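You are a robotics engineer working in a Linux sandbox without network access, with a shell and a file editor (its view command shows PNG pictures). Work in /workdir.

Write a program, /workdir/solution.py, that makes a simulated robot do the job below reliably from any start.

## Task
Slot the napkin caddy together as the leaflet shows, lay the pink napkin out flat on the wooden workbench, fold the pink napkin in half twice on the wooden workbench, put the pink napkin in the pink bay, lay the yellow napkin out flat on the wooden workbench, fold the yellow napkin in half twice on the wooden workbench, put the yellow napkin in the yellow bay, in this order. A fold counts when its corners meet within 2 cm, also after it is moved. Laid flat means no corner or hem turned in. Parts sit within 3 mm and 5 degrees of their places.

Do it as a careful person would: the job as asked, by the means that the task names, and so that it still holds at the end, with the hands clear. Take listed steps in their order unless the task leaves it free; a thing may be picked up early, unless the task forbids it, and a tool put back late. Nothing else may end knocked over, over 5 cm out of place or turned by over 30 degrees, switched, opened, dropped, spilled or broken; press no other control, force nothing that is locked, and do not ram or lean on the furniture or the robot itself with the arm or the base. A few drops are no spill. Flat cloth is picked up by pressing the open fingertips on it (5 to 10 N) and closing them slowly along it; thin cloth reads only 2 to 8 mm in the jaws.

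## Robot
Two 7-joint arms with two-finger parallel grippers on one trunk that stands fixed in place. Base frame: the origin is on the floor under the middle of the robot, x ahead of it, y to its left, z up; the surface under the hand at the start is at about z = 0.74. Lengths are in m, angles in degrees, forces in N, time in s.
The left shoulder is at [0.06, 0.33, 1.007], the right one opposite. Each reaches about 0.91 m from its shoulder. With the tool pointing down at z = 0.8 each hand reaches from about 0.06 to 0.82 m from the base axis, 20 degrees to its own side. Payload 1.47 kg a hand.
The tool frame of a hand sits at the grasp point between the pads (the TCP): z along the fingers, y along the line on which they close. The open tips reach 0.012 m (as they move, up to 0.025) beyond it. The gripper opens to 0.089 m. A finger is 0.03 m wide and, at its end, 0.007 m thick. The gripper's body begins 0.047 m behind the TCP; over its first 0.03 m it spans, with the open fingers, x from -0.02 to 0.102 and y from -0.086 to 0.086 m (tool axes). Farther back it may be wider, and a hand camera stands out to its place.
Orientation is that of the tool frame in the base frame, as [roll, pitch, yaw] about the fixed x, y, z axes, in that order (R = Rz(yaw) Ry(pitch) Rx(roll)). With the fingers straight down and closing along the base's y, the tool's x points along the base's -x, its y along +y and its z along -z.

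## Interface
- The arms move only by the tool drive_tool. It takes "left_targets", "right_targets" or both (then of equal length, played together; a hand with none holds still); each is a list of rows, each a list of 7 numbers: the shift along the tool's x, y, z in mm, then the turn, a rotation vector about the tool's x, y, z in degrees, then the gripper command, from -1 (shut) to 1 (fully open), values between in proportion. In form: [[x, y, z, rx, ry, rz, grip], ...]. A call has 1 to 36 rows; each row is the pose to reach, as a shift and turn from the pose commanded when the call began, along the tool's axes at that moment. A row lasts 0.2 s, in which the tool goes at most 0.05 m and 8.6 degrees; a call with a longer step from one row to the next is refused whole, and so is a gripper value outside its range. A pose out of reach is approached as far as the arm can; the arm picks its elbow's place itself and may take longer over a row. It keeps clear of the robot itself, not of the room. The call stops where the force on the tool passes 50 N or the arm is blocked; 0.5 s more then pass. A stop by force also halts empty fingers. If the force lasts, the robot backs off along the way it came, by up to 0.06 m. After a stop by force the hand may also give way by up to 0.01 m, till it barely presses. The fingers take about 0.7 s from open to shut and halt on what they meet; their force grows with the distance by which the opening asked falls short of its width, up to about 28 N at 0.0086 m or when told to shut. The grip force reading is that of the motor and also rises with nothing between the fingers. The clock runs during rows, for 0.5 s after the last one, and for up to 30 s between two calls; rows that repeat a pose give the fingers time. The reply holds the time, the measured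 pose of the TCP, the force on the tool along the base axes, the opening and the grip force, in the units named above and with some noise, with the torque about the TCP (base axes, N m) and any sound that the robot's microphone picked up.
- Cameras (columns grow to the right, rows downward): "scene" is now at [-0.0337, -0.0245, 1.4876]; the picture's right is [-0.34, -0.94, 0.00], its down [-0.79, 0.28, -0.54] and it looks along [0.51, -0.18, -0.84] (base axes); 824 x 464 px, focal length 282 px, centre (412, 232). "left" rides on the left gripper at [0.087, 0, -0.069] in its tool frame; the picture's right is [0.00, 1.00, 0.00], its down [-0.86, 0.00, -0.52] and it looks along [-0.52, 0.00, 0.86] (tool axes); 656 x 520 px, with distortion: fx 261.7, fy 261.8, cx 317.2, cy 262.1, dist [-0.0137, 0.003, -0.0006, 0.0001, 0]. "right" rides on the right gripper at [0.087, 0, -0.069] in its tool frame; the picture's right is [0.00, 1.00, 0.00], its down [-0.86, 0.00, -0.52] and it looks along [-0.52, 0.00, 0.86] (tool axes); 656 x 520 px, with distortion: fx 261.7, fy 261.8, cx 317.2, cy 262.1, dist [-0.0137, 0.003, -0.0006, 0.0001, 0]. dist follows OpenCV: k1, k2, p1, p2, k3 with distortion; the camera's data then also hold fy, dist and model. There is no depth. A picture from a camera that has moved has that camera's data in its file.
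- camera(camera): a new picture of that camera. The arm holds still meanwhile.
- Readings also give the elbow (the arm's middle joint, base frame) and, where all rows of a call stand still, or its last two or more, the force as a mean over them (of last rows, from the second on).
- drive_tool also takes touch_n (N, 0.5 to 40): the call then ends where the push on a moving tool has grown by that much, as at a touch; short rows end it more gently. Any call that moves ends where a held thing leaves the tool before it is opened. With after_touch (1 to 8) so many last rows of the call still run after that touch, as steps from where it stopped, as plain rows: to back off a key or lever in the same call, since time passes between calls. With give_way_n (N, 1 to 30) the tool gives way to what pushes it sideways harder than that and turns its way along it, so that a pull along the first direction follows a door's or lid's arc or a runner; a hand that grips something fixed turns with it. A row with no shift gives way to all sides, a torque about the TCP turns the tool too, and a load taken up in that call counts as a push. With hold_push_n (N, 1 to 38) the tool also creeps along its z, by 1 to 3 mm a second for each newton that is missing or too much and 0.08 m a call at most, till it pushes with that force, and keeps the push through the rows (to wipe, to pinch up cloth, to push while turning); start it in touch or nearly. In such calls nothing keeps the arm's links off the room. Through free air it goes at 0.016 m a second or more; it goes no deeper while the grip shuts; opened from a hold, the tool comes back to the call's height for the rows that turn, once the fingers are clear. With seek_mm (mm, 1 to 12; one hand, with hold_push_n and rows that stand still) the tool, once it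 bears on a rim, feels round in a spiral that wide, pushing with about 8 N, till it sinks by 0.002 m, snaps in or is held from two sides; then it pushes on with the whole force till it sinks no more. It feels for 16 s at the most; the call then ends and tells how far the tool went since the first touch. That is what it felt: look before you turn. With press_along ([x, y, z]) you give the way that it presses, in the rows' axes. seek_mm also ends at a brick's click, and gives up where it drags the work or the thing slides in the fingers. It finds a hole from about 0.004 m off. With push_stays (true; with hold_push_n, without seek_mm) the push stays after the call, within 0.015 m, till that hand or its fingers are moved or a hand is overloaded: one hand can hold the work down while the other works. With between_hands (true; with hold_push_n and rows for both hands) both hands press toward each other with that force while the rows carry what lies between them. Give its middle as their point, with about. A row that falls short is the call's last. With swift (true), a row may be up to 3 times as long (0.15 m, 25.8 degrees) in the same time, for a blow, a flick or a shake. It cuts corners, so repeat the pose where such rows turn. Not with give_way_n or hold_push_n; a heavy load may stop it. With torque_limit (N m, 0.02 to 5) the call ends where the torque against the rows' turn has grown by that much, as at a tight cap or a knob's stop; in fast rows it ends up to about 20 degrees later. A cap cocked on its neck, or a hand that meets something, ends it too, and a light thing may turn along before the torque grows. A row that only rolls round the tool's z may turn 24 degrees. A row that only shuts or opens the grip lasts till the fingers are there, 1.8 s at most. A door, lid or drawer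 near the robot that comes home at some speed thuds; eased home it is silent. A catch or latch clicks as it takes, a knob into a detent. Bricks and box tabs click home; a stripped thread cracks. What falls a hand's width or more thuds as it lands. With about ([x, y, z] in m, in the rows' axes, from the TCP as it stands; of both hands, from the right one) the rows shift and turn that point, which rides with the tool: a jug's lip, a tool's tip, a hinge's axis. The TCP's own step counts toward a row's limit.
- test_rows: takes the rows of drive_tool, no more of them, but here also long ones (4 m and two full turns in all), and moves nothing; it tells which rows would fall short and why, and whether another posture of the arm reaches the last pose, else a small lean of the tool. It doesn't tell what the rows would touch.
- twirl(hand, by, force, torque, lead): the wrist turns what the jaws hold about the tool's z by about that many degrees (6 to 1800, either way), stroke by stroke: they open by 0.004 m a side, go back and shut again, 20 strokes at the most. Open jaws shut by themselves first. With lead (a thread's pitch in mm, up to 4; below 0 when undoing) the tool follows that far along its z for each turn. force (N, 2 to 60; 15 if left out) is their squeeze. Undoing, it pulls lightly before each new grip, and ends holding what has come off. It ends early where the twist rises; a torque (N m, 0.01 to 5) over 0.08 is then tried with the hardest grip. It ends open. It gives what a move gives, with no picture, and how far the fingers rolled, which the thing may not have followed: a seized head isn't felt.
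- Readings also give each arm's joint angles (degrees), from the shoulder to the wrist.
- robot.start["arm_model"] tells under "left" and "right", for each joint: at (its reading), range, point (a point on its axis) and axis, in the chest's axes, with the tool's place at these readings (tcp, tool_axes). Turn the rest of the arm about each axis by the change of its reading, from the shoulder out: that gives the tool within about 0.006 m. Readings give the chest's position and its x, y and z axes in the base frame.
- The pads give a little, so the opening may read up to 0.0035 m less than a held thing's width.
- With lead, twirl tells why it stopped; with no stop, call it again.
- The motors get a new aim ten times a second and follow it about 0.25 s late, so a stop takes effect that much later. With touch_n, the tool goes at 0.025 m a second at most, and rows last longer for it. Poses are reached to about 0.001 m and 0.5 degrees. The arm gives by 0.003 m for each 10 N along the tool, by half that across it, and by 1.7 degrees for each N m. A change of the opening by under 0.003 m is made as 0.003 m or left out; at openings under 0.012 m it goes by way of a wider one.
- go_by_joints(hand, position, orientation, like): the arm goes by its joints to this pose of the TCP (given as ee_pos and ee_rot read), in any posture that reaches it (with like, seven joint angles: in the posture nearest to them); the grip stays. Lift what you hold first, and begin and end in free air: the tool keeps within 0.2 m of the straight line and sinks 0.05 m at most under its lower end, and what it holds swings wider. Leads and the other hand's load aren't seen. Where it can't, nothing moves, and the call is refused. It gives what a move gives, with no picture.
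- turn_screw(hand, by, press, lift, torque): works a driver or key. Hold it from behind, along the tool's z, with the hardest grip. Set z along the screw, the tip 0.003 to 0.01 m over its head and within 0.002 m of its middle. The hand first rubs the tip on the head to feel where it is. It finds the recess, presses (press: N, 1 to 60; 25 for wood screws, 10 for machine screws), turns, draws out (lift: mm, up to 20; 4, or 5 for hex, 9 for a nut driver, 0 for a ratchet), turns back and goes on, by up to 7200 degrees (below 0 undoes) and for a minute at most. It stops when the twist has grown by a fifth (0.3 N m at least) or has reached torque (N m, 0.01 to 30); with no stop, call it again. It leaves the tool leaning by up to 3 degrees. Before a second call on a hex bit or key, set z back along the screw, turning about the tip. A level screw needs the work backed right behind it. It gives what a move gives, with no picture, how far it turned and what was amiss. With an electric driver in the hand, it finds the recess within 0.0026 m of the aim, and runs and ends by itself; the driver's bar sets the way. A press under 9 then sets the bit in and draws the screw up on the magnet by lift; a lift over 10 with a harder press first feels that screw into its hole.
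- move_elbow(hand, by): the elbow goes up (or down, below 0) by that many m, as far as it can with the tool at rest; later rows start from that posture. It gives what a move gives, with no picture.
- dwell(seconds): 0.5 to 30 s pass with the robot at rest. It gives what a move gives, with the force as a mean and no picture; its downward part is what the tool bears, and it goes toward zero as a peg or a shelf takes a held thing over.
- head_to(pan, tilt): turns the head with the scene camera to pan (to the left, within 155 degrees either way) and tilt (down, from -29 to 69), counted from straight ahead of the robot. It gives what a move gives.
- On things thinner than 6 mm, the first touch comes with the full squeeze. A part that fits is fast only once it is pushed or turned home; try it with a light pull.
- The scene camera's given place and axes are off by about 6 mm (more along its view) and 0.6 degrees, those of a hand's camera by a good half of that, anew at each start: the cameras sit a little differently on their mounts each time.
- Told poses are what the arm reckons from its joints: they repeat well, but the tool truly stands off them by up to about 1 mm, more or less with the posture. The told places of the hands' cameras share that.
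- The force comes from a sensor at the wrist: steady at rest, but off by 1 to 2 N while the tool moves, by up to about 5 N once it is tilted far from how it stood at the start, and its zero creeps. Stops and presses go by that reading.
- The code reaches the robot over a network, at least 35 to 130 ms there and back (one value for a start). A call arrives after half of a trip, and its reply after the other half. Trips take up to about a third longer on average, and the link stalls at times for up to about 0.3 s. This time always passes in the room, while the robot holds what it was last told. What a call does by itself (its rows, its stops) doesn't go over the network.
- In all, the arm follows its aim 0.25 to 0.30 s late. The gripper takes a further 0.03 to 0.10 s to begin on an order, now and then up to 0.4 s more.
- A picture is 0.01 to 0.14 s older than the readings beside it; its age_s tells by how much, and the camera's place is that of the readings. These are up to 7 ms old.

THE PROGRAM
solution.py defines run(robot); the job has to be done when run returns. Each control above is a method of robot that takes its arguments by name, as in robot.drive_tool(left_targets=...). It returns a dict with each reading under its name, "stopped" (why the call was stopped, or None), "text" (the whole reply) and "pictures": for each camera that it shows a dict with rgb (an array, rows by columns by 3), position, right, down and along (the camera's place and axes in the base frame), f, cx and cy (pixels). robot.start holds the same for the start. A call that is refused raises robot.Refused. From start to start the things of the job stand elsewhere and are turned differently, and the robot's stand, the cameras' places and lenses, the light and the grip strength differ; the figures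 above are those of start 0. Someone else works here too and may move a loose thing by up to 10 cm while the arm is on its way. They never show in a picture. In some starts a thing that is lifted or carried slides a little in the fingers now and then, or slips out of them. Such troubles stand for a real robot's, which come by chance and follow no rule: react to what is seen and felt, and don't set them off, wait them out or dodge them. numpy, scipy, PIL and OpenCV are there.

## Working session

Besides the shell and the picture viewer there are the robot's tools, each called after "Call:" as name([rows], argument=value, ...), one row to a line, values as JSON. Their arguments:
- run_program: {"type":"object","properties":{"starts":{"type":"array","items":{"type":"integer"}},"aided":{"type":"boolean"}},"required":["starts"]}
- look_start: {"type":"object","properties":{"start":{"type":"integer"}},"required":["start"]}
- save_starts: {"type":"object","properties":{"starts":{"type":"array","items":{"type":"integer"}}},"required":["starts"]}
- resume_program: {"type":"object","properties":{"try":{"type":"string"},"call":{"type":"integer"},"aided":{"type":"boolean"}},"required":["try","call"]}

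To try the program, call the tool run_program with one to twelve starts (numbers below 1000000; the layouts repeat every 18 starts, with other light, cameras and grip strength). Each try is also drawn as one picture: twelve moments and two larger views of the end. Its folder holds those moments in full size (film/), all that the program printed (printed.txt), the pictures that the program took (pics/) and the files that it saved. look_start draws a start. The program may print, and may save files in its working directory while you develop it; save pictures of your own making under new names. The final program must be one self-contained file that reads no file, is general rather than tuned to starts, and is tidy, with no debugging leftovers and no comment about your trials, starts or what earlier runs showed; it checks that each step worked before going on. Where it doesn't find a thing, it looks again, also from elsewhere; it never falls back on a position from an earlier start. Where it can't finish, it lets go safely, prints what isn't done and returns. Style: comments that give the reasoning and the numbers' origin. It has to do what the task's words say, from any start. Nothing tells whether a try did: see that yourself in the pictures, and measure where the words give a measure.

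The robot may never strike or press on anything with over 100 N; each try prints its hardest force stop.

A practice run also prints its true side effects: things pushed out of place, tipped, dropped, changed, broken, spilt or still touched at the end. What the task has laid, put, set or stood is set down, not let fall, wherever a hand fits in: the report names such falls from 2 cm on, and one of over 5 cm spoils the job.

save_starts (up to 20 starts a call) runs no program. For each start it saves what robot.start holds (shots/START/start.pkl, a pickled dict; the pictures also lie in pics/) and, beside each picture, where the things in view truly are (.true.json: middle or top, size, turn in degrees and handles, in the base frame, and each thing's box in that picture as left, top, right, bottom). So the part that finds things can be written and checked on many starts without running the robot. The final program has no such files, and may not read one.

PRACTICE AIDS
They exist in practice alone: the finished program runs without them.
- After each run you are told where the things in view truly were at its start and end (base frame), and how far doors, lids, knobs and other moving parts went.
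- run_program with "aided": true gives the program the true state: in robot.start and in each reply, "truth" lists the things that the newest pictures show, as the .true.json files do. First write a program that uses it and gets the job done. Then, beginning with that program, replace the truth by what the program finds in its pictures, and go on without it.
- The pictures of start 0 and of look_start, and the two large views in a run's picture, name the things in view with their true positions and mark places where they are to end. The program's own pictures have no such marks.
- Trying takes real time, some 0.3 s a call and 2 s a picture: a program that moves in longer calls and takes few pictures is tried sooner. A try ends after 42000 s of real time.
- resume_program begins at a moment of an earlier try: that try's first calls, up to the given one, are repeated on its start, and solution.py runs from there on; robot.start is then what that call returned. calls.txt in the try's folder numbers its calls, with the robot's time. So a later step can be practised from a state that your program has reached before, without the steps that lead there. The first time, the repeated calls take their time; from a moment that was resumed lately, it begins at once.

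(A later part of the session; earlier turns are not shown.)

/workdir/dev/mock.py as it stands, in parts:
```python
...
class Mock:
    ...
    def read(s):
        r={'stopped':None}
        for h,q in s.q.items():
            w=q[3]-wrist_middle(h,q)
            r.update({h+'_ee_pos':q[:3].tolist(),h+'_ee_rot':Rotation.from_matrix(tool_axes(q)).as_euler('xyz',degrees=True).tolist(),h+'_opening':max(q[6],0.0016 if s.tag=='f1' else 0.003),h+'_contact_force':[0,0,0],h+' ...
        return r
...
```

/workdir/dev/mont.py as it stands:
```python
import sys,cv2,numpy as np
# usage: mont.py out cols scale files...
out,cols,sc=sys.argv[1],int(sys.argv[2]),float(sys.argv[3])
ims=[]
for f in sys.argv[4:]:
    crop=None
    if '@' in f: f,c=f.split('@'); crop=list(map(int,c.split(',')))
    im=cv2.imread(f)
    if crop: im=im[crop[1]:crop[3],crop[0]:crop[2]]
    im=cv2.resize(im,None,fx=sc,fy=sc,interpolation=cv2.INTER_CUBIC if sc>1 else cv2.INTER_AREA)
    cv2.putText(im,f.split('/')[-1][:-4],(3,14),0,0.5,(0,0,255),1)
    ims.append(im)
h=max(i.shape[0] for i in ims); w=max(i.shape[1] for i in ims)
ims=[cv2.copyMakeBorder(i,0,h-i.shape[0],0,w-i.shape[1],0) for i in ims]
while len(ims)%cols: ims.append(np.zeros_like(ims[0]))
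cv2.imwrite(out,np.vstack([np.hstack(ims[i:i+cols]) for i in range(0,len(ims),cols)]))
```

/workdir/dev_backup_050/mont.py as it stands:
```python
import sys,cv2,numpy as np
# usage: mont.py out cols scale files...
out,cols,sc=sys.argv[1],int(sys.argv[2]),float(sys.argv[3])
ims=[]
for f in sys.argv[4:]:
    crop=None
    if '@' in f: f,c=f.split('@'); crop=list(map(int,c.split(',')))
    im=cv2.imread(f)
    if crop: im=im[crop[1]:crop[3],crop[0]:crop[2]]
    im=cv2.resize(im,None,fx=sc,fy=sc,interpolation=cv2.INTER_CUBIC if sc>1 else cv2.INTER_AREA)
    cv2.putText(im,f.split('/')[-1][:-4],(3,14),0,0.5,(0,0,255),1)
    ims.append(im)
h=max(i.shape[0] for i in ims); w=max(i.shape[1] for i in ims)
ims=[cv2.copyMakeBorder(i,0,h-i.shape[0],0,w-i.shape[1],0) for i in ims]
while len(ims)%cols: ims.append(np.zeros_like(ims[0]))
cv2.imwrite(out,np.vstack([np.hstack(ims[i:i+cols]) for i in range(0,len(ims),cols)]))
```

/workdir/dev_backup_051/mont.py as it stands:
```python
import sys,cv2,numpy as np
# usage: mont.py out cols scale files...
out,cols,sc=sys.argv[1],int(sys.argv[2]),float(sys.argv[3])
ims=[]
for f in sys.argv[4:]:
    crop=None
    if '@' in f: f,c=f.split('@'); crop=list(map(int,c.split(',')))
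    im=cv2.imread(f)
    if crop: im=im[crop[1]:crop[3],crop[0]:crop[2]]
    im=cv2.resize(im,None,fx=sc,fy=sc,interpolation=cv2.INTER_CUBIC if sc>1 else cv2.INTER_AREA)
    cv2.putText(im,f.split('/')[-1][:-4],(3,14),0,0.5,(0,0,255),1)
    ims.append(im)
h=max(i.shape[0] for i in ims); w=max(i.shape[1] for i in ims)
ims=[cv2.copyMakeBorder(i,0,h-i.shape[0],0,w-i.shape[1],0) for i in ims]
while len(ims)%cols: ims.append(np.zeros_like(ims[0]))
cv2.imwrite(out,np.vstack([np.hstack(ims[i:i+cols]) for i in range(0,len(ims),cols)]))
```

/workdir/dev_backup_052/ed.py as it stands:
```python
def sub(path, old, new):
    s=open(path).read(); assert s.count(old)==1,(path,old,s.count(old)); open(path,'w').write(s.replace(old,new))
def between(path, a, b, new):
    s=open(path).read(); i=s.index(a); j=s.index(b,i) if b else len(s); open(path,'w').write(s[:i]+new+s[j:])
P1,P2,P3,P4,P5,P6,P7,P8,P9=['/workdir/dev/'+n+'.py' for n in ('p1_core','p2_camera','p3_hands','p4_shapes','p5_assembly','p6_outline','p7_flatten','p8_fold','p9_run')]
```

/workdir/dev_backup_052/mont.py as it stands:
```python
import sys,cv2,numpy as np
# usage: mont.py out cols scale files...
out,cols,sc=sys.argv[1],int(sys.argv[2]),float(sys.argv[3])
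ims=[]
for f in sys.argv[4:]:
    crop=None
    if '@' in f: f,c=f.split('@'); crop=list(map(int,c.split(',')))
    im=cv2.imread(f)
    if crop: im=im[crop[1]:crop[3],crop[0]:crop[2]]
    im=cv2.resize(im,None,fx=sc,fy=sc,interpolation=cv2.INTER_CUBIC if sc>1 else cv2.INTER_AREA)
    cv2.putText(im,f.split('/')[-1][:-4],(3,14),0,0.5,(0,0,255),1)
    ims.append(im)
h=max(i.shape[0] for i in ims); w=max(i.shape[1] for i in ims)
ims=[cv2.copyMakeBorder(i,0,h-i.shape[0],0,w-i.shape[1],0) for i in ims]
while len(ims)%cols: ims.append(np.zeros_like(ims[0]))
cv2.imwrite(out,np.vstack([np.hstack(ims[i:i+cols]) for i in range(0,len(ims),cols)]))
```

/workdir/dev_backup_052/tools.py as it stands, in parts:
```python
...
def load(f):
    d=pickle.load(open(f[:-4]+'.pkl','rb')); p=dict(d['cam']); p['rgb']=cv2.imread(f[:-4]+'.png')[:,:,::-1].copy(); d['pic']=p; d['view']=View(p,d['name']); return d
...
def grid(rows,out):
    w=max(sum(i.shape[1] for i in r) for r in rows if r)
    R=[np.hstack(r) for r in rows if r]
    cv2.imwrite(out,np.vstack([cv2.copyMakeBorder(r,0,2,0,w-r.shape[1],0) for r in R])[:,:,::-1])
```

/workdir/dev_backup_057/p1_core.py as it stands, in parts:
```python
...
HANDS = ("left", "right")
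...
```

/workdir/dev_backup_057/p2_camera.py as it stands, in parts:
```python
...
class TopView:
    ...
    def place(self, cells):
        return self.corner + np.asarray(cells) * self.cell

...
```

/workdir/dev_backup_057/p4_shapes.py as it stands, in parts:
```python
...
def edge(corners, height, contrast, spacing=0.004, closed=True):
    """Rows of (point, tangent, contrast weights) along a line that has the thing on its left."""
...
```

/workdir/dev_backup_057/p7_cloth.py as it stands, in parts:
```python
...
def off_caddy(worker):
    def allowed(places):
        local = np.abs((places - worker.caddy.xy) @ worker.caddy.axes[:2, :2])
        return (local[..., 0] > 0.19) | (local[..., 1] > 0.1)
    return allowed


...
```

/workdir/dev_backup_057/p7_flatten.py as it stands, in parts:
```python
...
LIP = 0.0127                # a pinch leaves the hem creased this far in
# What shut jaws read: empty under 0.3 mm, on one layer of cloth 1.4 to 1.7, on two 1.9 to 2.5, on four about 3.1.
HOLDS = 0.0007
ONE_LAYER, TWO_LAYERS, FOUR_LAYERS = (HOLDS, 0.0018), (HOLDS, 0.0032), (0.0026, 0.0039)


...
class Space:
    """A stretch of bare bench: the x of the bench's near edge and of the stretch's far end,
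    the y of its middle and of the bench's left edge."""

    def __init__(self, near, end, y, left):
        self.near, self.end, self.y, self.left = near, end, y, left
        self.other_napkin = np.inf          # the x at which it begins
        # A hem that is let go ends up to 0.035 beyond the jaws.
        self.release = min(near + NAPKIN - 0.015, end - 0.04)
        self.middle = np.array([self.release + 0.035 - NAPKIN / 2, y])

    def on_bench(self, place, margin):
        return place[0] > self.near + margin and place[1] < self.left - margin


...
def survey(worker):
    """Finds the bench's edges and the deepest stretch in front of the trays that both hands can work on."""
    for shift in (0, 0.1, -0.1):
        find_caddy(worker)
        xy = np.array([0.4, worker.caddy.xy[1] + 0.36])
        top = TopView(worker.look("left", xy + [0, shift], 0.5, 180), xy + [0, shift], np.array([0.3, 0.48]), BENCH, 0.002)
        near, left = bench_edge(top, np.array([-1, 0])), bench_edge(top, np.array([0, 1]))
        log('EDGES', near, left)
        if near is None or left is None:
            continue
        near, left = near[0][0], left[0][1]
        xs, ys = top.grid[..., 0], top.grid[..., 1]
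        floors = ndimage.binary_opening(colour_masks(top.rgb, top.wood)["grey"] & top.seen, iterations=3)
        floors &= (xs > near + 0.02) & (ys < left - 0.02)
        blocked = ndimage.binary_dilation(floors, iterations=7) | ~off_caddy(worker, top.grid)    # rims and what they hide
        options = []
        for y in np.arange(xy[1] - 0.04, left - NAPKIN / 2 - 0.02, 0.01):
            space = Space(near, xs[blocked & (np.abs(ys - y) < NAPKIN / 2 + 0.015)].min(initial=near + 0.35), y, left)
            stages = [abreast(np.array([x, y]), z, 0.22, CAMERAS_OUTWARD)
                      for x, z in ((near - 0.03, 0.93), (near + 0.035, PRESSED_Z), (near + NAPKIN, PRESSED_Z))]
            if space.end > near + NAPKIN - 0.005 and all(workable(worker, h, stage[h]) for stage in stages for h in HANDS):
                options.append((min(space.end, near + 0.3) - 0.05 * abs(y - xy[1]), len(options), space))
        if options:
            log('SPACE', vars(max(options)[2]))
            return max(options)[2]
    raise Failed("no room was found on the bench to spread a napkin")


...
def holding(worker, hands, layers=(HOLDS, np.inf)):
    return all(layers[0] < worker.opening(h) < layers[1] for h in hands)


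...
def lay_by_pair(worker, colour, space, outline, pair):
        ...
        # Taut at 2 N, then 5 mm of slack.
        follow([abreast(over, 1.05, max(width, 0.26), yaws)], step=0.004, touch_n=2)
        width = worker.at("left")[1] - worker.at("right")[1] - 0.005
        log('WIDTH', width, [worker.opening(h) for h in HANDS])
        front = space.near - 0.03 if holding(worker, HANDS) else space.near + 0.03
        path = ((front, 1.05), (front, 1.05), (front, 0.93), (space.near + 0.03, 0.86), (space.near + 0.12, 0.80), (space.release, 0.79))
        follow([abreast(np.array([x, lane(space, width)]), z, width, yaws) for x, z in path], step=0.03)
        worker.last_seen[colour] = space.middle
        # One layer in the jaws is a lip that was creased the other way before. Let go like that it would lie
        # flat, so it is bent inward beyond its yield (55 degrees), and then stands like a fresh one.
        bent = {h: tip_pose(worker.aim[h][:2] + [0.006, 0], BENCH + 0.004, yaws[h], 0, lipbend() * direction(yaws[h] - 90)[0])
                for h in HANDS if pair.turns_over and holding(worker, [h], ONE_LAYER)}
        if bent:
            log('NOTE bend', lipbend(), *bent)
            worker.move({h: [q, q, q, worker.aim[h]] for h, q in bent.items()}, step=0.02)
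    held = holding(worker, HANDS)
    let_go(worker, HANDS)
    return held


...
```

```bash
cd /workdir; grep -n -E "pic v0(39|40|41|42|43)|IRON|SPACE|squared|TWO|ONE|stopped|force" runs/057_start152/log.txt | sed -n 1,200p | cut -c1-170 | grep -A22 -m1 "pic v039"; python3 - <<'EOF'
import pickle,glob
for n in (2,38,39,40,41,42,43,45,46):
    d=pickle.load(open('/workdir/runs/057_start152/v%03d.pkl'%n,'rb'))
    print(n,[(t['name'],t.get('centre') or t.get('middle') or t.get('top')) for t in d['truth'] if 'tray' in t['name']])
EOF
```

```text
503:[ 2165  694.3 c398]    pic v039 left
506:[ 2165  694.3 c398] TWO STRAIGHT {'left': (array([0.3529, 0.2952]), array([0.5057, 0.8627]), np.float64(329.62539516751303)), 'right': (array([0.4773, 0.1081]), array
517:[ 2275  716.0 c408]    {'touch_n': 2} l[0.2974, 0.2548, 1.0505][-179.7, 0.2, 90.1] F[0.6, -1.3, 0.5] o0.0020 j7=101 r[0.2965, 0.0123, 1.0501][-179.9, 0.2, -90.1] F[-0
528:[ 2342  735.4 c418]    pic v040 left
531:[ 2342  735.4 c418] TWO STRAIGHT {'left': (array([0.2556, 0.2025]), array([-0.2284,  0.9736]), np.float64(193.20114759340504)), 'right': (array([0.4526, 0.2476]), arr
541:[ 2456  758.7 c427]    {'touch_n': 2} l[0.2958, 0.2399, 1.0498][-179.6, -0.1, -90.0] F[0.5, -1.0, 0.5] o0.0016 j7=-37 r[0.296, 0.0259, 1.05][180.0, 0.1, -90.3] F[-0.4
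552:[ 2521  779.4 c437]    pic v041 left
559:[ 2540  786.6 c441] NOTE squared 0.009
562:[ 2545  789.5 c444]    pic v042 left
565:[ 2545  789.5 c444] TWO FLIP {'left': (array([0.2336, 0.0054]), array([-0.0321, -0.9995]), np.float64(178.15913489990837)), 'right': (array([0.4516, 0.0149]), array([
576:[ 2654  810.0 c454]    {'touch_n': 2} l[0.2963, 0.2479, 1.0504][-180.0, 0.0, -89.8] F[0.4, -1.4, 0.4] o0.0020 j7=-36 r[0.2978, 0.0189, 1.0507][-179.9, 0.2, -90.1] F[-
589:[ 2768  833.9 c465]    pic v043 left
593:[ 2768  833.9 c465] TWO FLIP {'left': (array([0.2218, 0.2254]), array([-0.9725,  0.233 ]), np.float64(256.52897735627516)), 'right': (array([0.2298, 0.0083]), array([
603:[ 2850  854.4 c474]    {'touch_n': 2} l[0.2973, 0.2396, 1.0504][179.9, 0.2, 90.1] F[0.5, -1.7, 0.4] o0.0020 j7=139 r[0.2977, 0.0254, 1.0502][180.0, 0.2, -89.8] F[-0.3
622:[ 2943  884.7 c488] NOTE squared -0.017
633:[ 2975  896.9 c496] IRON left [0.2041 0.0336] [-1.      0.0089]
639:[ 3000  904.7 c501] IRON left [0.451  0.0314] [ 1.     -0.0089]
646:[ 3026  914.2 c507] IRON left [0.205  0.2536] [-1.      0.0089]
652:[ 3046  922.4 c512] IRON left [0.454  0.2514] [ 1.     -0.0089]
658:[ 3068  931.1 c517] IRON left [0.2169 0.0125] [-0.0089 -1.    ]
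664:[ 3096  939.9 c522] IRON left [0.2192 0.2744] [0.0089 1.    ]
670:[ 3130  949.5 c527] IRON left [0.4369 0.0165] [-0.0089 -1.    ]
676:[ 3155  957.5 c532] IRON left [0.4391 0.2645] [0.0089 1.    ]
2 [('narrow tray', [0.438, -0.442, 0.747]), ('board tray', [0.578, 0.026, 0.751])]
38 [('narrow tray', [0.438, -0.442, 0.747])]
39 [('narrow tray', [0.438, -0.442, 0.747]), ('board tray', [0.578, 0.026, 0.751])]
40 [('narrow tray', [0.438, -0.442, 0.747]), ('board tray', [0.557, 0.017, 0.751])]
41 [('narrow tray', [0.438, -0.442, 0.747]), ('board tray', [0.557, 0.017, 0.751])]
42 [('narrow tray', [0.438, -0.442, 0.747]), ('board tray', [0.557, 0.017, 0.751])]
43 [('narrow tray', [0.438, -0.442, 0.747]), ('board tray', [0.564, 0.017, 0.751])]
45 [('narrow tray', [0.438, -0.442, 0.747]), ('board tray', [0.564, 0.017, 0.751])]
46 [('narrow tray', [0.438, -0.442, 0.747])]
```

```bash
cd /workdir; sed -n 503,528p runs/057_start152/log.txt | cut -c1-250; python3 dev/mont.py dev/v.png 2 1 runs/057_start152/v039.png runs/057_start152/v040.png; grep -i -E "side|pushed|moved|out of" runs/057_start152/printed.txt | head
```

```text
[ 2165  694.3 c398]    pic v039 left
[ 2165  694.3 c398] STATE seen area 0.650 open 0.65 top 0.775 d [221, 215, 117, 132, 112, 321] [[0.423, 0.098, 0.741], [0.34, 0.303, 0.741], [0.311, 0.089, 0.741], [0.36, -0.018, 0.741]] 
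[ 2165  694.3 c398] PAIR 1.9238102966956194 0
[ 2165  694.3 c398] TWO STRAIGHT {'left': (array([0.3529, 0.2952]), array([0.5057, 0.8627]), np.float64(329.62539516751303)), 'right': (array([0.4773, 0.1081]), array([0.8221, 0.5693]), np.float64(-235.29511184050014))} {'left': np.float64(270.0), 'r
[ 2171  697.5 c399]    {'hand': 'left', 'position': [0.34671996145973333, 0.28472807530188465, 0.93], 'orientation': [-178.0, 0.0, 149.625395167513], 'like': [np.float64(8.972695212735864), 20, 0, 100, 0, 70, np.float64(158.5980903802489)]} l[0.3467,
[ 2178  702.5 c400]    {'hand': 'right', 'position': [0.4673125392624748, 0.10122958653702374, 0.93], 'orientation': [178.00000000000003, 0.0, -55.29511184050015], 'like': [np.float64(46.63375745544542), 20, 0, 100, 0, 70, np.float64(101.928869295945
[ 2181  704.2 c401]     l[0.3465, 0.2841, 0.8005][-178.1, 0.1, 149.6] F[0.4, 0.1, 0.6] o0.0300 j7=146 r[0.4674, 0.1006, 0.7999][178.0, -0.1, -55.4] F[-0.1, 0.1, 0.6] o0.0300 j7=101 
[ 2185  705.2 c402]     l[0.3464, 0.2842, 0.7681][-178.1, 0.1, 149.6] F[0.2, 0.1, 0.4] o0.0300 j7=148 r[0.4714, 0.1036, 0.7755][178.9, -0.1, -55.5] F[1.7, 0.4, 9.3] o0.0312 j7=101 
[ 2189  706.0 c403]     l[0.3464, 0.2843, 0.7684][-178.1, 0.1, 149.6] F[0.5, 0.3, 0.6] o0.0300 j7=148 r[0.4711, 0.1032, 0.7753][179.1, 0.0, -55.1] F[4.8, 2.2, 16.1] o0.0320 j7=100 
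[ 2215  708.9 c404]    {'hold_push_n': 10.6} l[0.3415, 0.2714, 0.7654][-178.0, 0.0, 149.7] F[-3.0, 1.4, 16.2] o0.0032 j7=150 r[0.4514, 0.0909, 0.7767][177.9, 0.3, -54.8] F[1.2, 0.8, 10.1] o0.0020 j7=100 
[ 2225  709.9 c405]     l[0.3392, 0.2718, 0.781][179.8, 0.0, 149.8] F[0.4, 0.3, 0.4] o0.0020 j7=152 r[0.4476, 0.088, 0.7776][179.1, 0.0, -55.1] F[-0.3, 0.1, 0.4] o0.0020 j7=101 
[ 2231  710.7 c406]     l[0.3416, 0.2719, 0.7854][-179.7, 0.2, 149.3] F[0.0, -0.2, 0.6] o0.0020 j7=150 r[0.4518, 0.091, 0.7848][-179.9, 0.4, -54.6] F[-0.4, 0.2, 0.5] o0.0020 j7=100 
[ 2231  710.7 c406] PINCH 2 [0.002, 0.002]
[ 2260  714.1 c407]     l[0.2978, 0.2366, 1.0501][-179.7, 0.2, 90.0] F[0.5, 0.0, 0.4] o0.0020 j7=103 r[0.2967, 0.029, 1.0497][-179.9, 0.1, -90.1] F[0.0, 0.4, -0.1] o0.0020 j7=146 
[ 2275  716.0 c408]    {'touch_n': 2} l[0.2974, 0.2548, 1.0505][-179.7, 0.2, 90.1] F[0.6, -1.3, 0.5] o0.0020 j7=101 r[0.2965, 0.0123, 1.0501][-179.9, 0.2, -90.1] F[-0.2, 2.3, 0.6] o0.0020 j7=145 stopped in row 7 (right hand): the force on the tool ch
[ 2275  716.0 c408] WIDTH 0.23750000000000002 [0.002, 0.002]
[ 2315  721.2 c409]     l[0.4389, 0.2436, 0.7901][179.9, -0.1, 89.7] F[0.3, -0.6, 0.6] o0.0020 j7=106 r[0.4376, 0.0044, 0.7895][179.8, -0.2, -90.0] F[-0.6, 1.0, 0.6] o0.0020 j7=133 
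[ 2321  722.4 c410]     l[0.4388, 0.2436, 0.7902][179.8, -0.1, 89.7] F[0.19, 0.11, 0.52] o0.0449 j7=106 r[0.4377, 0.0047, 0.7892][179.8, -0.2, -90.0] F[-0.43, 0.38, 0.64] o0.0452 j7=133 
[ 2323  723.5 c411]     l[0.4382, 0.2426, 0.8808][179.7, -0.1, 89.7] F[0.2, 0.4, 0.6] o0.0449 j7=99 r[0.4365, 0.004, 0.8804][179.8, -0.2, -90.1] F[-0.2, 0.3, 0.2] o0.0452 j7=132 
[ 2325  724.5 c412]     r[0.4368, 0.0042, 0.9297][179.8, -0.2, -90.0] F[-0.4, 0.5, 0.2] o0.0452 j7=132 
[ 2332  730.1 c413]    {'hand': 'right', 'position': [0.27, -0.55, 1.0], 'orientation': [180.0, 0.0, 70.00000000000003], 'like': [np.float64(-46.332219853869645), 20, 0, 100, 0, 70, np.float64(-116.33221985386965)]} r[0.2698, -0.5502, 0.9996][180.0, 
[ 2333  731.3 c414]     r[0.27, -0.5501, 0.9996][180.0, 0.0, 70.0] F[0.01, 0.4, 0.59] o0.0452 j7=-115 
[ 2336  732.3 c415]     l[0.4381, 0.2429, 0.9305][179.8, -0.1, 89.7] F[0.4, 0.1, 0.3] o0.0449 j7=97 
[ 2339  734.3 c416]    {'hand': 'left', 'position': [0.27550142711341125, 0.13278457849936182, 1.0531977238019026], 'orientation': [180.0, -13.000000000000005, -1.2722218725854067e-14], 'like': [np.float64(42.463088354826944), 20, 0, 100, 0, 70, np.f
[ 2341  735.4 c417]     l[0.2756, 0.1324, 1.0536][-180.0, -12.8, 0.3] F[0.3, 0.1, 0.4] o0.0888 j7=52 
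[ 2342  735.4 c418]    pic v040 left
```

View /workdir/dev/v.png

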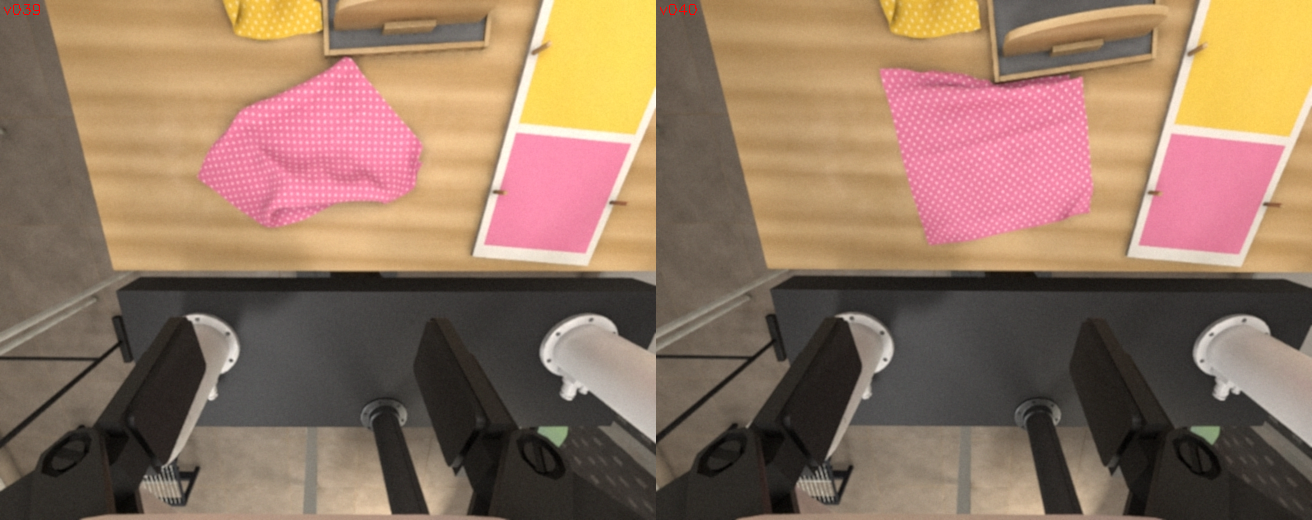

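```bash
cd /workdir; cat > /tmp/e1.py <<'EOF'
exec(open('/workdir/dev/ed.py').read())
sub(P7,'''# What shut jaws read: empty under 0.3 mm, on one layer of cloth 1.4 to 1.7, on two 1.9 to 2.5, on four about 3.1.
HOLDS = 0.0007
ONE_LAYER, TWO_LAYERS, FOUR_LAYERS = (HOLDS, 0.0018), (HOLDS, 0.0032), (0.0026, 0.0039)
''','''# What shut jaws read: empty under 0.3 mm, on one layer of cloth 1.4 to 1.8 by the grip's strength,
# on two layers 0.35 to 0.9 more, on four 3.1 to 3.6.
HOLDS = 0.0007
TWO_LAYERS, FOUR_LAYERS = (HOLDS, 0.0032), (0.0026, 0.0039)
PATIENCE = 6000             # s on the robot's clock after which no napkin is laid out anew
''')
sub(P7,'''    the y of its middle and of the bench's left edge."""

    def __init__(self, near, end, y, left):
        self.near, self.end, self.y, self.left = near, end, y, left
''','''    the y of its middle and of the bench's left edge, and the places that trays take up."""

    def __init__(self, near, end, y, left, trays):
        self.near, self.end, self.y, self.left, self.trays = near, end, y, left, trays
''')
sub(P7,'''        return place[0] > self.near + margin and place[1] < self.left - margin
''','''        """True if a fingertip can stand there: so far from the edges, and half its width from a tray's rim."""
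        return place[0] > self.near + margin and place[1] < self.left - margin and self.trays.query(place)[0] > 0.015
''')
sub(P7,'''        blocked = ndimage.binary_dilation(floors, iterations=7) | ~off_caddy(worker, top.grid)    # rims and what they hide
''','''        floors = ndimage.distance_transform_edt(~np.pad(floors, 9))[9:-9, 9:-9] <= 7              # with rims and what they hide
        blocked, trays = floors | ~off_caddy(worker, top.grid), cKDTree(top.grid[floors])
''')
sub(P7,'''.min(initial=near + 0.35), y, left)''','''.min(initial=near + 0.35), y, left, trays)''')
between(P7,'''        # One layer in the jaws is a lip''','''    held = holding(worker, HANDS)''','')
EOF
cat dev/ed.py; grep -n "def box" -A6 dev/p*.py | head -12
```

```text
def sub(path, old, new):
    s=open(path).read(); assert s.count(old)==1,(path,old,s.count(old)); open(path,'w').write(s.replace(old,new))
def between(path, a, b, new):
    s=open(path).read(); i=s.index(a); j=s.index(b,i) if b else len(s); open(path,'w').write(s[:i]+new+s[j:])
P1,P2,P3,P4,P5,P6,P7,P8,P9=['/workdir/dev/'+n+'.py' for n in ('p1_core','p2_camera','p3_hands','p4_shapes','p5_assembly','p6_outline','p7_flatten','p8_fold','p9_run')]
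dev/p4_shapes.py:18:def box(x, y, half_x, half_y):
dev/p4_shapes.py-19-    return np.array([x, y]) + np.array([[-1, -1], [1, -1], [1, 1], [-1, 1]]) * [half_x, half_y]
dev/p4_shapes.py-20-
dev/p4_shapes.py-21-
dev/p4_shapes.py-22-def edge(corners, height, contrast, spacing=0.004, closed=True):
dev/p4_shapes.py-23-    """Rows of (point, tangent, contrast weights) along a line that has the thing on its left."""
dev/p4_shapes.py-24-    ends = np.roll(corners, -1, 0) if closed else corners[1:]
```

```bash
cd /workdir; cat dev/p5_assembly.py
```

```text
BENCH_MIDDLE, BENCH_HALF = (0.55, -0.2), np.array([0.4, 0.8])      # all that the arms can work on
LOOKOUTS = [("right", (0.5, -0.3)), ("left", (0.5, 0.1)), ("right", (0.45, -0.65))]
OVER_PARTS = 0.89           # fingertips reach 0.025 lower, and the tallest part stands up to 0.848


def nearer_hand(xy):
    return min(HANDS, key=lambda h: np.linalg.norm(SHOULDER[h] - xy[:2]))


def places_to_try(worker, shape, last=None):
    """Where a thing may be: where it last was, else as the head sees it, else as the hands see it from high up."""
    if last is not None:
        yield last
    worker.park(*HANDS)
    yield search(worker.view("scene"), shape, BENCH_MIDDLE, BENCH_HALF, 0.005)[0]
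    for hand, xy in LOOKOUTS:
        found, score = search(worker.look(hand, xy, 0.42, wound(hand, xy, 180)), shape, xy, np.array([0.35, 0.5]))
        if score > 0.5:
            yield found


def from_above(worker, frame, height, hand=None):
    """A picture of a thing with its length across the picture, where the lens sees farthest."""
    hand = hand or nearer_hand(frame.xy)
    return worker.look(hand, frame.xy, height, wound(hand, frame.xy, frame.yaw + 90, 180))


def base_in(view, guess):
    """The base as this picture shows it, or None. It is searched for anew if it isn't at the guess."""
    for attempt in range(2):
        frame, points = fit(view, BASE, guess)
        # Of 316 edge points, a hand with a part in it still leaves over 120 in view, on both bays.
        # Half are on the cross edges, which alone tell whether the base is shifted along its length.
        x, y = points[:, :2].T
        if len(points) > 110 and min((x > 0).sum(), (x < 0).sum()) > 25 and (np.abs(y) < 0.0805).sum() > 45:
            return frame
        if attempt == 0:
            guess, _ = search(view, BASE, guess.xy, 0.32)
    return None


def find_caddy(worker, hand=None):
    for guess in places_to_try(worker, BASE, worker.caddy):
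        view = from_above(worker, guess, 0.3, hand)
        found = base_in(view, guess)
        if found is not None:
            worker.caddy = found
            return view
    raise Failed("the caddy's base was not found")


def calibrate_cameras(worker):
    """Each hand looks at the base from several sides and heights, also off its middle, or a turn of the
    camera could not be told from a turn of the base. If it is moved meanwhile, the pictures disagree."""
    plan = {"left": ((-0.12, 0.1, 90, 0.32), (0.12, 0.12, 90, 0.32), (0, 0, 90, 0.18), (0, 0.05, 15, 0.3), (0, 0.15, 185, 0.28)),
            "right": ((0.12, 0, -90, 0.3), (-0.12, 0, -90, 0.3), (0, 0, -90, 0.18), (0, -0.12, -180, 0.28), (0, 0, -270, 0.28))}
    for _ in range(3):
        find_caddy(worker)
        views = [worker.look(hand, worker.caddy.xy + [x, y], height, yaw) for hand in HANDS for x, y, yaw, height in plan[hand]]
        base, mounts, strain = calibrate(views, worker.caddy)
        log('CAL', base.origin, base.yaw, mounts, strain)
        if strain < 1.5:
            worker.mounts.update(mounts)
            worker.caddy = Frame.level(base.xy, BASE_Z, base.yaw)
            return
    raise Failed("the hand cameras could not be calibrated")


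def find_side(worker):
    """A side that stands beside the base, with its grooves toward its frame's +y."""
    for guess in places_to_try(worker, SIDE, worker.last_seen.get(SIDE)):
        view = from_above(worker, guess, 0.28)
        guess, _ = search(view, SIDE, guess.xy, 0.3, 0.003)
        frame, points = max((fit(view, SIDE, guess.nudged([0, 0, 0, 0, 0, turn])) for turn in (0, 180)), key=lambda f: len(f[1]))
        log('side', frame.origin, frame.yaw, len(points))
        if len(points) > 0.65 * len(SIDE.edges) and abs(worker.caddy.into(frame.origin)[1]) > SIDE_Y + 0.01:
            worker.last_seen[SIDE] = frame
            return frame
    raise Failed("a side was not found")


def board_in(view, shape, guess, reach):
    """A board that stands in its tray near the guess, or None. Both faces of its top must show
    farther out than the cleats that hold it, which would else pass for a board."""
    frame, _ = fit(view, shape, guess, reaches=(reach, 0.005, 0.003))
    top = edge_hits(view, shape, frame, 0.003)[0]
    top = top[(top[:, 2] > 0) & (np.abs(top[:, 0]) > 0.04)]
    log(shape.name, frame.origin, frame.yaw, (top[:, 1] > 0).sum(), (top[:, 1] < 0).sum())
    return frame if min((top[:, 1] > 0).sum(), (top[:, 1] < 0).sum()) > 6 else None


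def find_board(worker, shape):
    """The divider, or the nearer of the end boards that are left in the tray."""
    for guess in places_to_try(worker, DIVIDER, worker.last_seen.get(DIVIDER)):
        xy = guess.xy - [BOARD_PITCH, 0]
        hand = nearer_hand(xy)
        inward = 90 if hand == "left" else -90          # the camera leads, which saves reach
        view = worker.look(hand, xy, 0.34, inward)
        tray, score = search(view, BOARD_TRAY, xy, 0.25)
        log('tray', tray.origin, tray.yaw, score)
        if score < 0.65:
            continue
        slots = [tray.nudged([1000 * BOARD_PITCH * k, 0, 0, 0, 0, 90]) for k in (-1, 0, 1)]
        worker.last_seen[DIVIDER] = slots[2]
        for slot in slots[2:] if shape is DIVIDER else slots[:2]:
            view = worker.look(hand, slot.xy, 0.27, inward + wrap(slot.yaw - 90, 180))
            frame = board_in(view, shape, slot, 0.018)
            if frame is not None:
                return frame
    raise Failed("the " + shape.name + " was not found")


def grip_pose(hand, shape, frame, flip, pitch, gap=0.0):
    """Over a part's middle, with the fingertips 20 mm down its faces."""
    return pose(frame.xy, frame.origin[2] + shape.height + 0.005, wound(hand, frame.xy, frame.yaw + flip), pitch, 0, gap)


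def sighting_place(caddy, shape, target, camera_side):
    """Where a held part stands out against the base: a side over the bays, a board with the end
    that is under the camera over the pink one. Its underside then clears the sides by 13 mm."""
    if shape is SIDE:
        spot = caddy.out(caddy.into(target.origin) * [1, 0.6, 1])
    else:
        spot = caddy.out([-0.07, 0, 0]) - 0.06 * np.append(unit(camera_side[:2]), 0)
    return Frame(spot + [0, 0, 0.045], target.axes)


def choose_grip(caddy, shape, source, targets):
    """The place, hand, way round and lean with which the arm reaches all it has to, as upright as may be."""
    options = []
    for target, hand, flip, pitch in itertools.product(targets, HANDS, (0, 180), (0, 10, 20, 30, 40, 50)):
        sighted = sighting_place(caddy, shape, target, -direction(target.yaw + flip))
        poses = [grip_pose(hand, shape, frame, flip, pitch) for frame in (source, sighted, target)]
        if all(reachable(hand, pose(q, z, *q[3:]), 0.04) for q in poses for z in (q[2], TRAVEL_Z)):
            winding = max(abs(q[3] - wrist_middle(hand, q)) for q in poses)
            spare = min(reach_left(hand, q) for q in poses)
            cost = pitch + np.abs(np.diff([q[3] for q in poses])).sum() / 4 + winding / 20 - 200 * min(spare, 0.05)
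            options.append((cost, len(options), (target, hand, flip, pitch)))
    if not options:
        raise Failed("no hand reaches both the " + shape.name + " and its place")
    return min(options)[2]


class Carried:
    """A rigid part in a hand."""

    def __init__(self, worker, hand, shape, frame):
        self.worker, self.hand, self.shape = worker, hand, shape
        self.taken_at = worker.aim[hand].copy()
        self.seen_at(frame)

    def seen_at(self, frame):
        self.part, self.tool = frame, self.worker.tool(self.hand)

    def frame(self):
        return self.part.carried(self.tool, self.worker.tool(self.hand))

    def held(self):
        return abs(self.worker.opening(self.hand) - self.shape.thickness) < 0.003

    def pose_for(self, frame):
        """The hand's pose that brings the part to a frame."""
        tool = self.tool.carried(self.part, frame)
        yaw, pitch, roll = Rotation.from_matrix(tool.axes @ FINGERS_DOWN).as_euler("ZYX", degrees=True)
        return pose(tool.xy, tool.origin[2], wound(self.hand, tool.xy, yaw), pitch, -roll, 0)

    def bring(self, goal, height):
        self.worker.go(self.hand, pose(z=height), pose(goal, height, *goal[3:]), goal, goal, goal, step=0.03)
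        return self.held()


def take_part(worker, hand, shape, frame, flip, pitch):
    """Looks once more from just above, then grips and lifts a little. Returns None if that fails."""
    worker.park(other(hand))
    grip = grip_pose(hand, shape, frame, flip, pitch, 0.03)
    worker.travel({hand: pose(grip, OVER_PARTS, *grip[3:])})
    view = worker.view(hand)
    if shape is SIDE:
        frame, points = fit(view, SIDE, frame)
        frame = frame if len(points) > 90 else None
    else:
        frame = board_in(view, shape, frame, 0.008)
    if frame is None:
        return None
    grip = grip_pose(hand, shape, frame, flip, pitch, 0.03)
    worker.go(hand, pose(grip, OVER_PARTS, *grip[3:]))
    if not worker.go(hand, grip, step=0.01, touch_n=8):
        worker.still({hand: [0, 0]})
        part = Carried(worker, hand, shape, frame)
        if part.held():
            worker.shift(hand, [0, 0, 0.02], step=0.01)
        if part.held():
            return part
    worker.still({hand: [0.03]})
    worker.go(hand, pose(z=OVER_PARTS))
    return None


def sight(part, place):
    """Measures the held part and the base in one picture, so that the camera's own error drops out."""
    worker, hand, shape = part.worker, part.hand, part.shape
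    model = SIDE if shape is SIDE else board_shape(shape.name, shape.height, "teal" if shape is DIVIDER else "wood on pink")
    for _ in range(4):
        target = place(worker.caddy)
        camera_side = tool_axes(part.pose_for(target))[:, 0]
        if not part.bring(part.pose_for(sighting_place(worker.caddy, shape, target, camera_side)), TRAVEL_Z):
            return False
        view = worker.view(hand)
        base = base_in(view, worker.caddy)
        if base is None:
            worker.go(hand, pose(z=1.02), pose(), pose())
            worker.caddy = base_in(worker.view(hand), worker.caddy) or worker.caddy
            continue
        moved = np.linalg.norm(base.xy - worker.caddy.xy)
        log('base', (worker.caddy.into(base.origin) * 1000).round(2), base.yaw - worker.caddy.yaw)
        worker.caddy = base
        if moved < 0.015:
            # The pads fix a part across its thickness; along them it may have slid.
            doubt = (10, 1, 3, 0, 3, 0.5) if shape is SIDE else (10, 1, 0, 0, 0, 0.5)
            found, points = fit(view, model, part.frame(), doubt, (0.012 if shape is SIDE else 0.006, 0.003, 0.0012))
            log('held', (part.frame().into(found.origin) * 1000).round(2), Rotation.from_matrix(part.frame().axes.T @ found.axes).as_rotvec(degrees=True).round(2), len(points), (np.abs(points[:, 0]) > 0.087).sum())
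            if len(points) > 30:
                part.seen_at(found)
            return True
    return False


def caught_ends(shape, off):
    """Which ends of a part land on the rim if it is off by (along, across, across at an end through a
    turn). Grooves leave 0.5 mm each way; the dowels' round tips guide a hole in from a little farther."""
    ends = np.array([-1, 1])
    along, across = off[..., :1], np.abs(off[..., 1:2] + ends * off[..., 2:])
    return np.hypot(along, across) > 0.0008 if shape is SIDE else (ends * along > 0.0005) | (across > 0.0005)


def feel_in(part, seat):
    """Dips the part 2 mm into its joints, no more: on a rim it would tip in the pads. Force and torque tell
    which end is caught, that rules out guesses at the true seat, and the best one left is tried next."""
    worker, hand = part.worker, part.hand
    rim = DOWEL_HEIGHT if part.shape is SIDE else SIDE.height
    along, across, _ = turn_z(seat[3]).T
    to_pose = np.zeros((3, 7))
    to_pose[0, :3], to_pose[1, :3], to_pose[2, 3] = along, across, np.degrees(1 / BAY_X)
    guesses = np.random.default_rng(0).normal(0, [0.0009, 0.0008, 0.0005], (1500, 3))
    odds, aim = np.ones(len(guesses)), np.zeros(3)
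    for _ in range(8):
        above = seat + aim @ to_pose + pose((0, 0), rim + 0.011, 0, 0, 0, 0)
        worker.go(hand, pose(z=max(above[2], worker.aim[hand][2])), pose(above, KEEP, *above[3:]), above, above, above, step=0.03)
        force, torque = worker.force(hand), worker.torque(hand)
        for height in (0.008, 0.005, 0.002, 0, -0.0022):      # from high up, since it may have slid down in the pads
            worker.go(hand, pose(z=seat[2] + rim + height), pose(), pose(), pose())
            push = (worker.force(hand) - force)[2]
            if push > 1.3:              # three times the noise of a reading at rest
                break
        else:
            return True
        lever = -(worker.torque(hand) - torque) @ across / push
        off = worker.at(hand) - seat
        off = np.array([off[:3] @ along, off[:3] @ across, np.radians(off[3]) * BAY_X])
        log('caught', (aim * 1000).round(2), (off * 1000).round(2), height, push, lever)
        odds *= np.where((caught_ends(part.shape, off - guesses) == [lever < 0.035, lever > -0.035]).all(1), 1, 0.05)
        aim = guesses[(~caught_ends(part.shape, guesses[:, None] - guesses).any(2) @ odds).argmax()]
    return False


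def press_home(part, seat):
    """Down to the base and a firm push. True if the part got there, give or take a slide in the pads:
    with one end left on a rim, its middle would stop at least 12 mm high."""
    worker, hand = part.worker, part.hand
    worker.go(hand, pose(z=seat[2] - 0.004), step=0.004, touch_n=8)
    log('down', (worker.at(hand) - seat) * [1000, 1000, 1000, 1, 1, 1, 1])
    if worker.at(hand)[2] - seat[2] > 0.0105:
        return False
    worker.still({hand: [0] * 4}, hold_push_n=12, press_along=(tool_axes(seat).T @ [0, 0, -1]).tolist())
    return part.held()


def put_back(part):
    """Stands a part where it came from, which also sets it straight for the next grip. If it
    stops high, it is on a cleat, and the hand tries a little to either side."""
    worker, hand, goal = part.worker, part.hand, part.taken_at
    for aside in (0, 0.0015, -0.0015, 0.003, -0.003):
        above = pose(goal[:2] + aside * direction(goal[3] + 90), goal[2] + 0.04, *goal[3:])
        if not part.held() or not part.bring(above, above[2] if aside else TRAVEL_Z):
            break
        worker.go(hand, pose(z=goal[2] - 0.012), step=0.004, touch_n=5)
        log('back', (worker.at(hand) - goal)[2] * 1000)
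        if worker.at(hand)[2] < goal[2] + 0.012:
            break
    worker.still({hand: [0.03]})
    worker.go(hand, pose(z=TRAVEL_Z))


def check_top(worker, hand, shape, place):
    """Presses on a part's top with the shut fingertips: that seats it and measures its height."""
    touching = BASE_Z + shape.height + TIP_REACH
    worker.go(hand, pose(z=touching + 0.02))
    upright = pose(place.xy, touching + 0.012, worker.aim[hand][3], 0, 0, 0.03)
    if not reachable(hand, upright):
        worker.park(hand)
        hand = other(hand)
        upright[3] = wound(hand, place.xy, place.yaw, 180)
    worker.travel({hand: upright})
    worker.still({hand: [0]})
    for force in (10, 25):
        worker.go(hand, pose(z=touching - 0.008), step=0.004, touch_n=force)
        proud = worker.at(hand)[2] - touching
        log('top', proud * 1000)
        if proud < 0.002:
            break
    worker.go(hand, pose(z=OVER_PARTS + 0.01))
    if abs(proud) > 0.003:
        raise Failed("the %s stands %.0f mm off its seat" % (shape.name, proud * 1000))


def fit_part(worker, shape, source, places):
    """Takes a part and seats it at one of the places (functions of the base's frame), which it returns."""
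    targets = [place(worker.caddy) for place in places]
    target, hand, flip, pitch = choose_grip(worker.caddy, shape, source, targets)
    place = places[targets.index(target)]
    log('GRIP', shape.name, hand, flip, pitch)
    part = take_part(worker, hand, shape, source, flip, pitch)
    if part is None:
        return None
    for _ in range(2):
        if not sight(part, place):
            break
        seat = part.pose_for(place(worker.caddy))
        if feel_in(part, seat) and press_home(part, seat):
            worker.still({hand: [0.03]})
            check_top(worker, hand, shape, place(worker.caddy))
            return place
    put_back(part)
    return None


def assemble(worker):
    """The leaflet's order: both sides with their grooves inward, both end boards, then the divider."""
    def at(x, y, yaw):
        return lambda base: base.nudged([1000 * x, 1000 * y, 0, 0, 0, yaw])

    calibrate_cameras(worker)
    steps = ((SIDE, [(0, -SIDE_Y, [0]), (0, SIDE_Y, [180])]),
             (END_BOARD, [(END_X, 0, [90, -90]), (-END_X, 0, [90, -90])]),
             (DIVIDER, [(0, 0, [90, -90])]))
    for shape, spots in steps:
        failures = 0
        while spots:
            source = find_side(worker) if shape is SIDE else find_board(worker, shape)
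            places = {at(x, y, yaw): (x, y, yaws) for x, y, yaws in spots for yaw in yaws}
            done = fit_part(worker, shape, source, list(places))
            if done:
                spots.remove(places[done])
            else:
                failures += 1
                if failures > 4:
                    raise Failed("the " + shape.name + " could not be fitted")
                find_caddy(worker)
```

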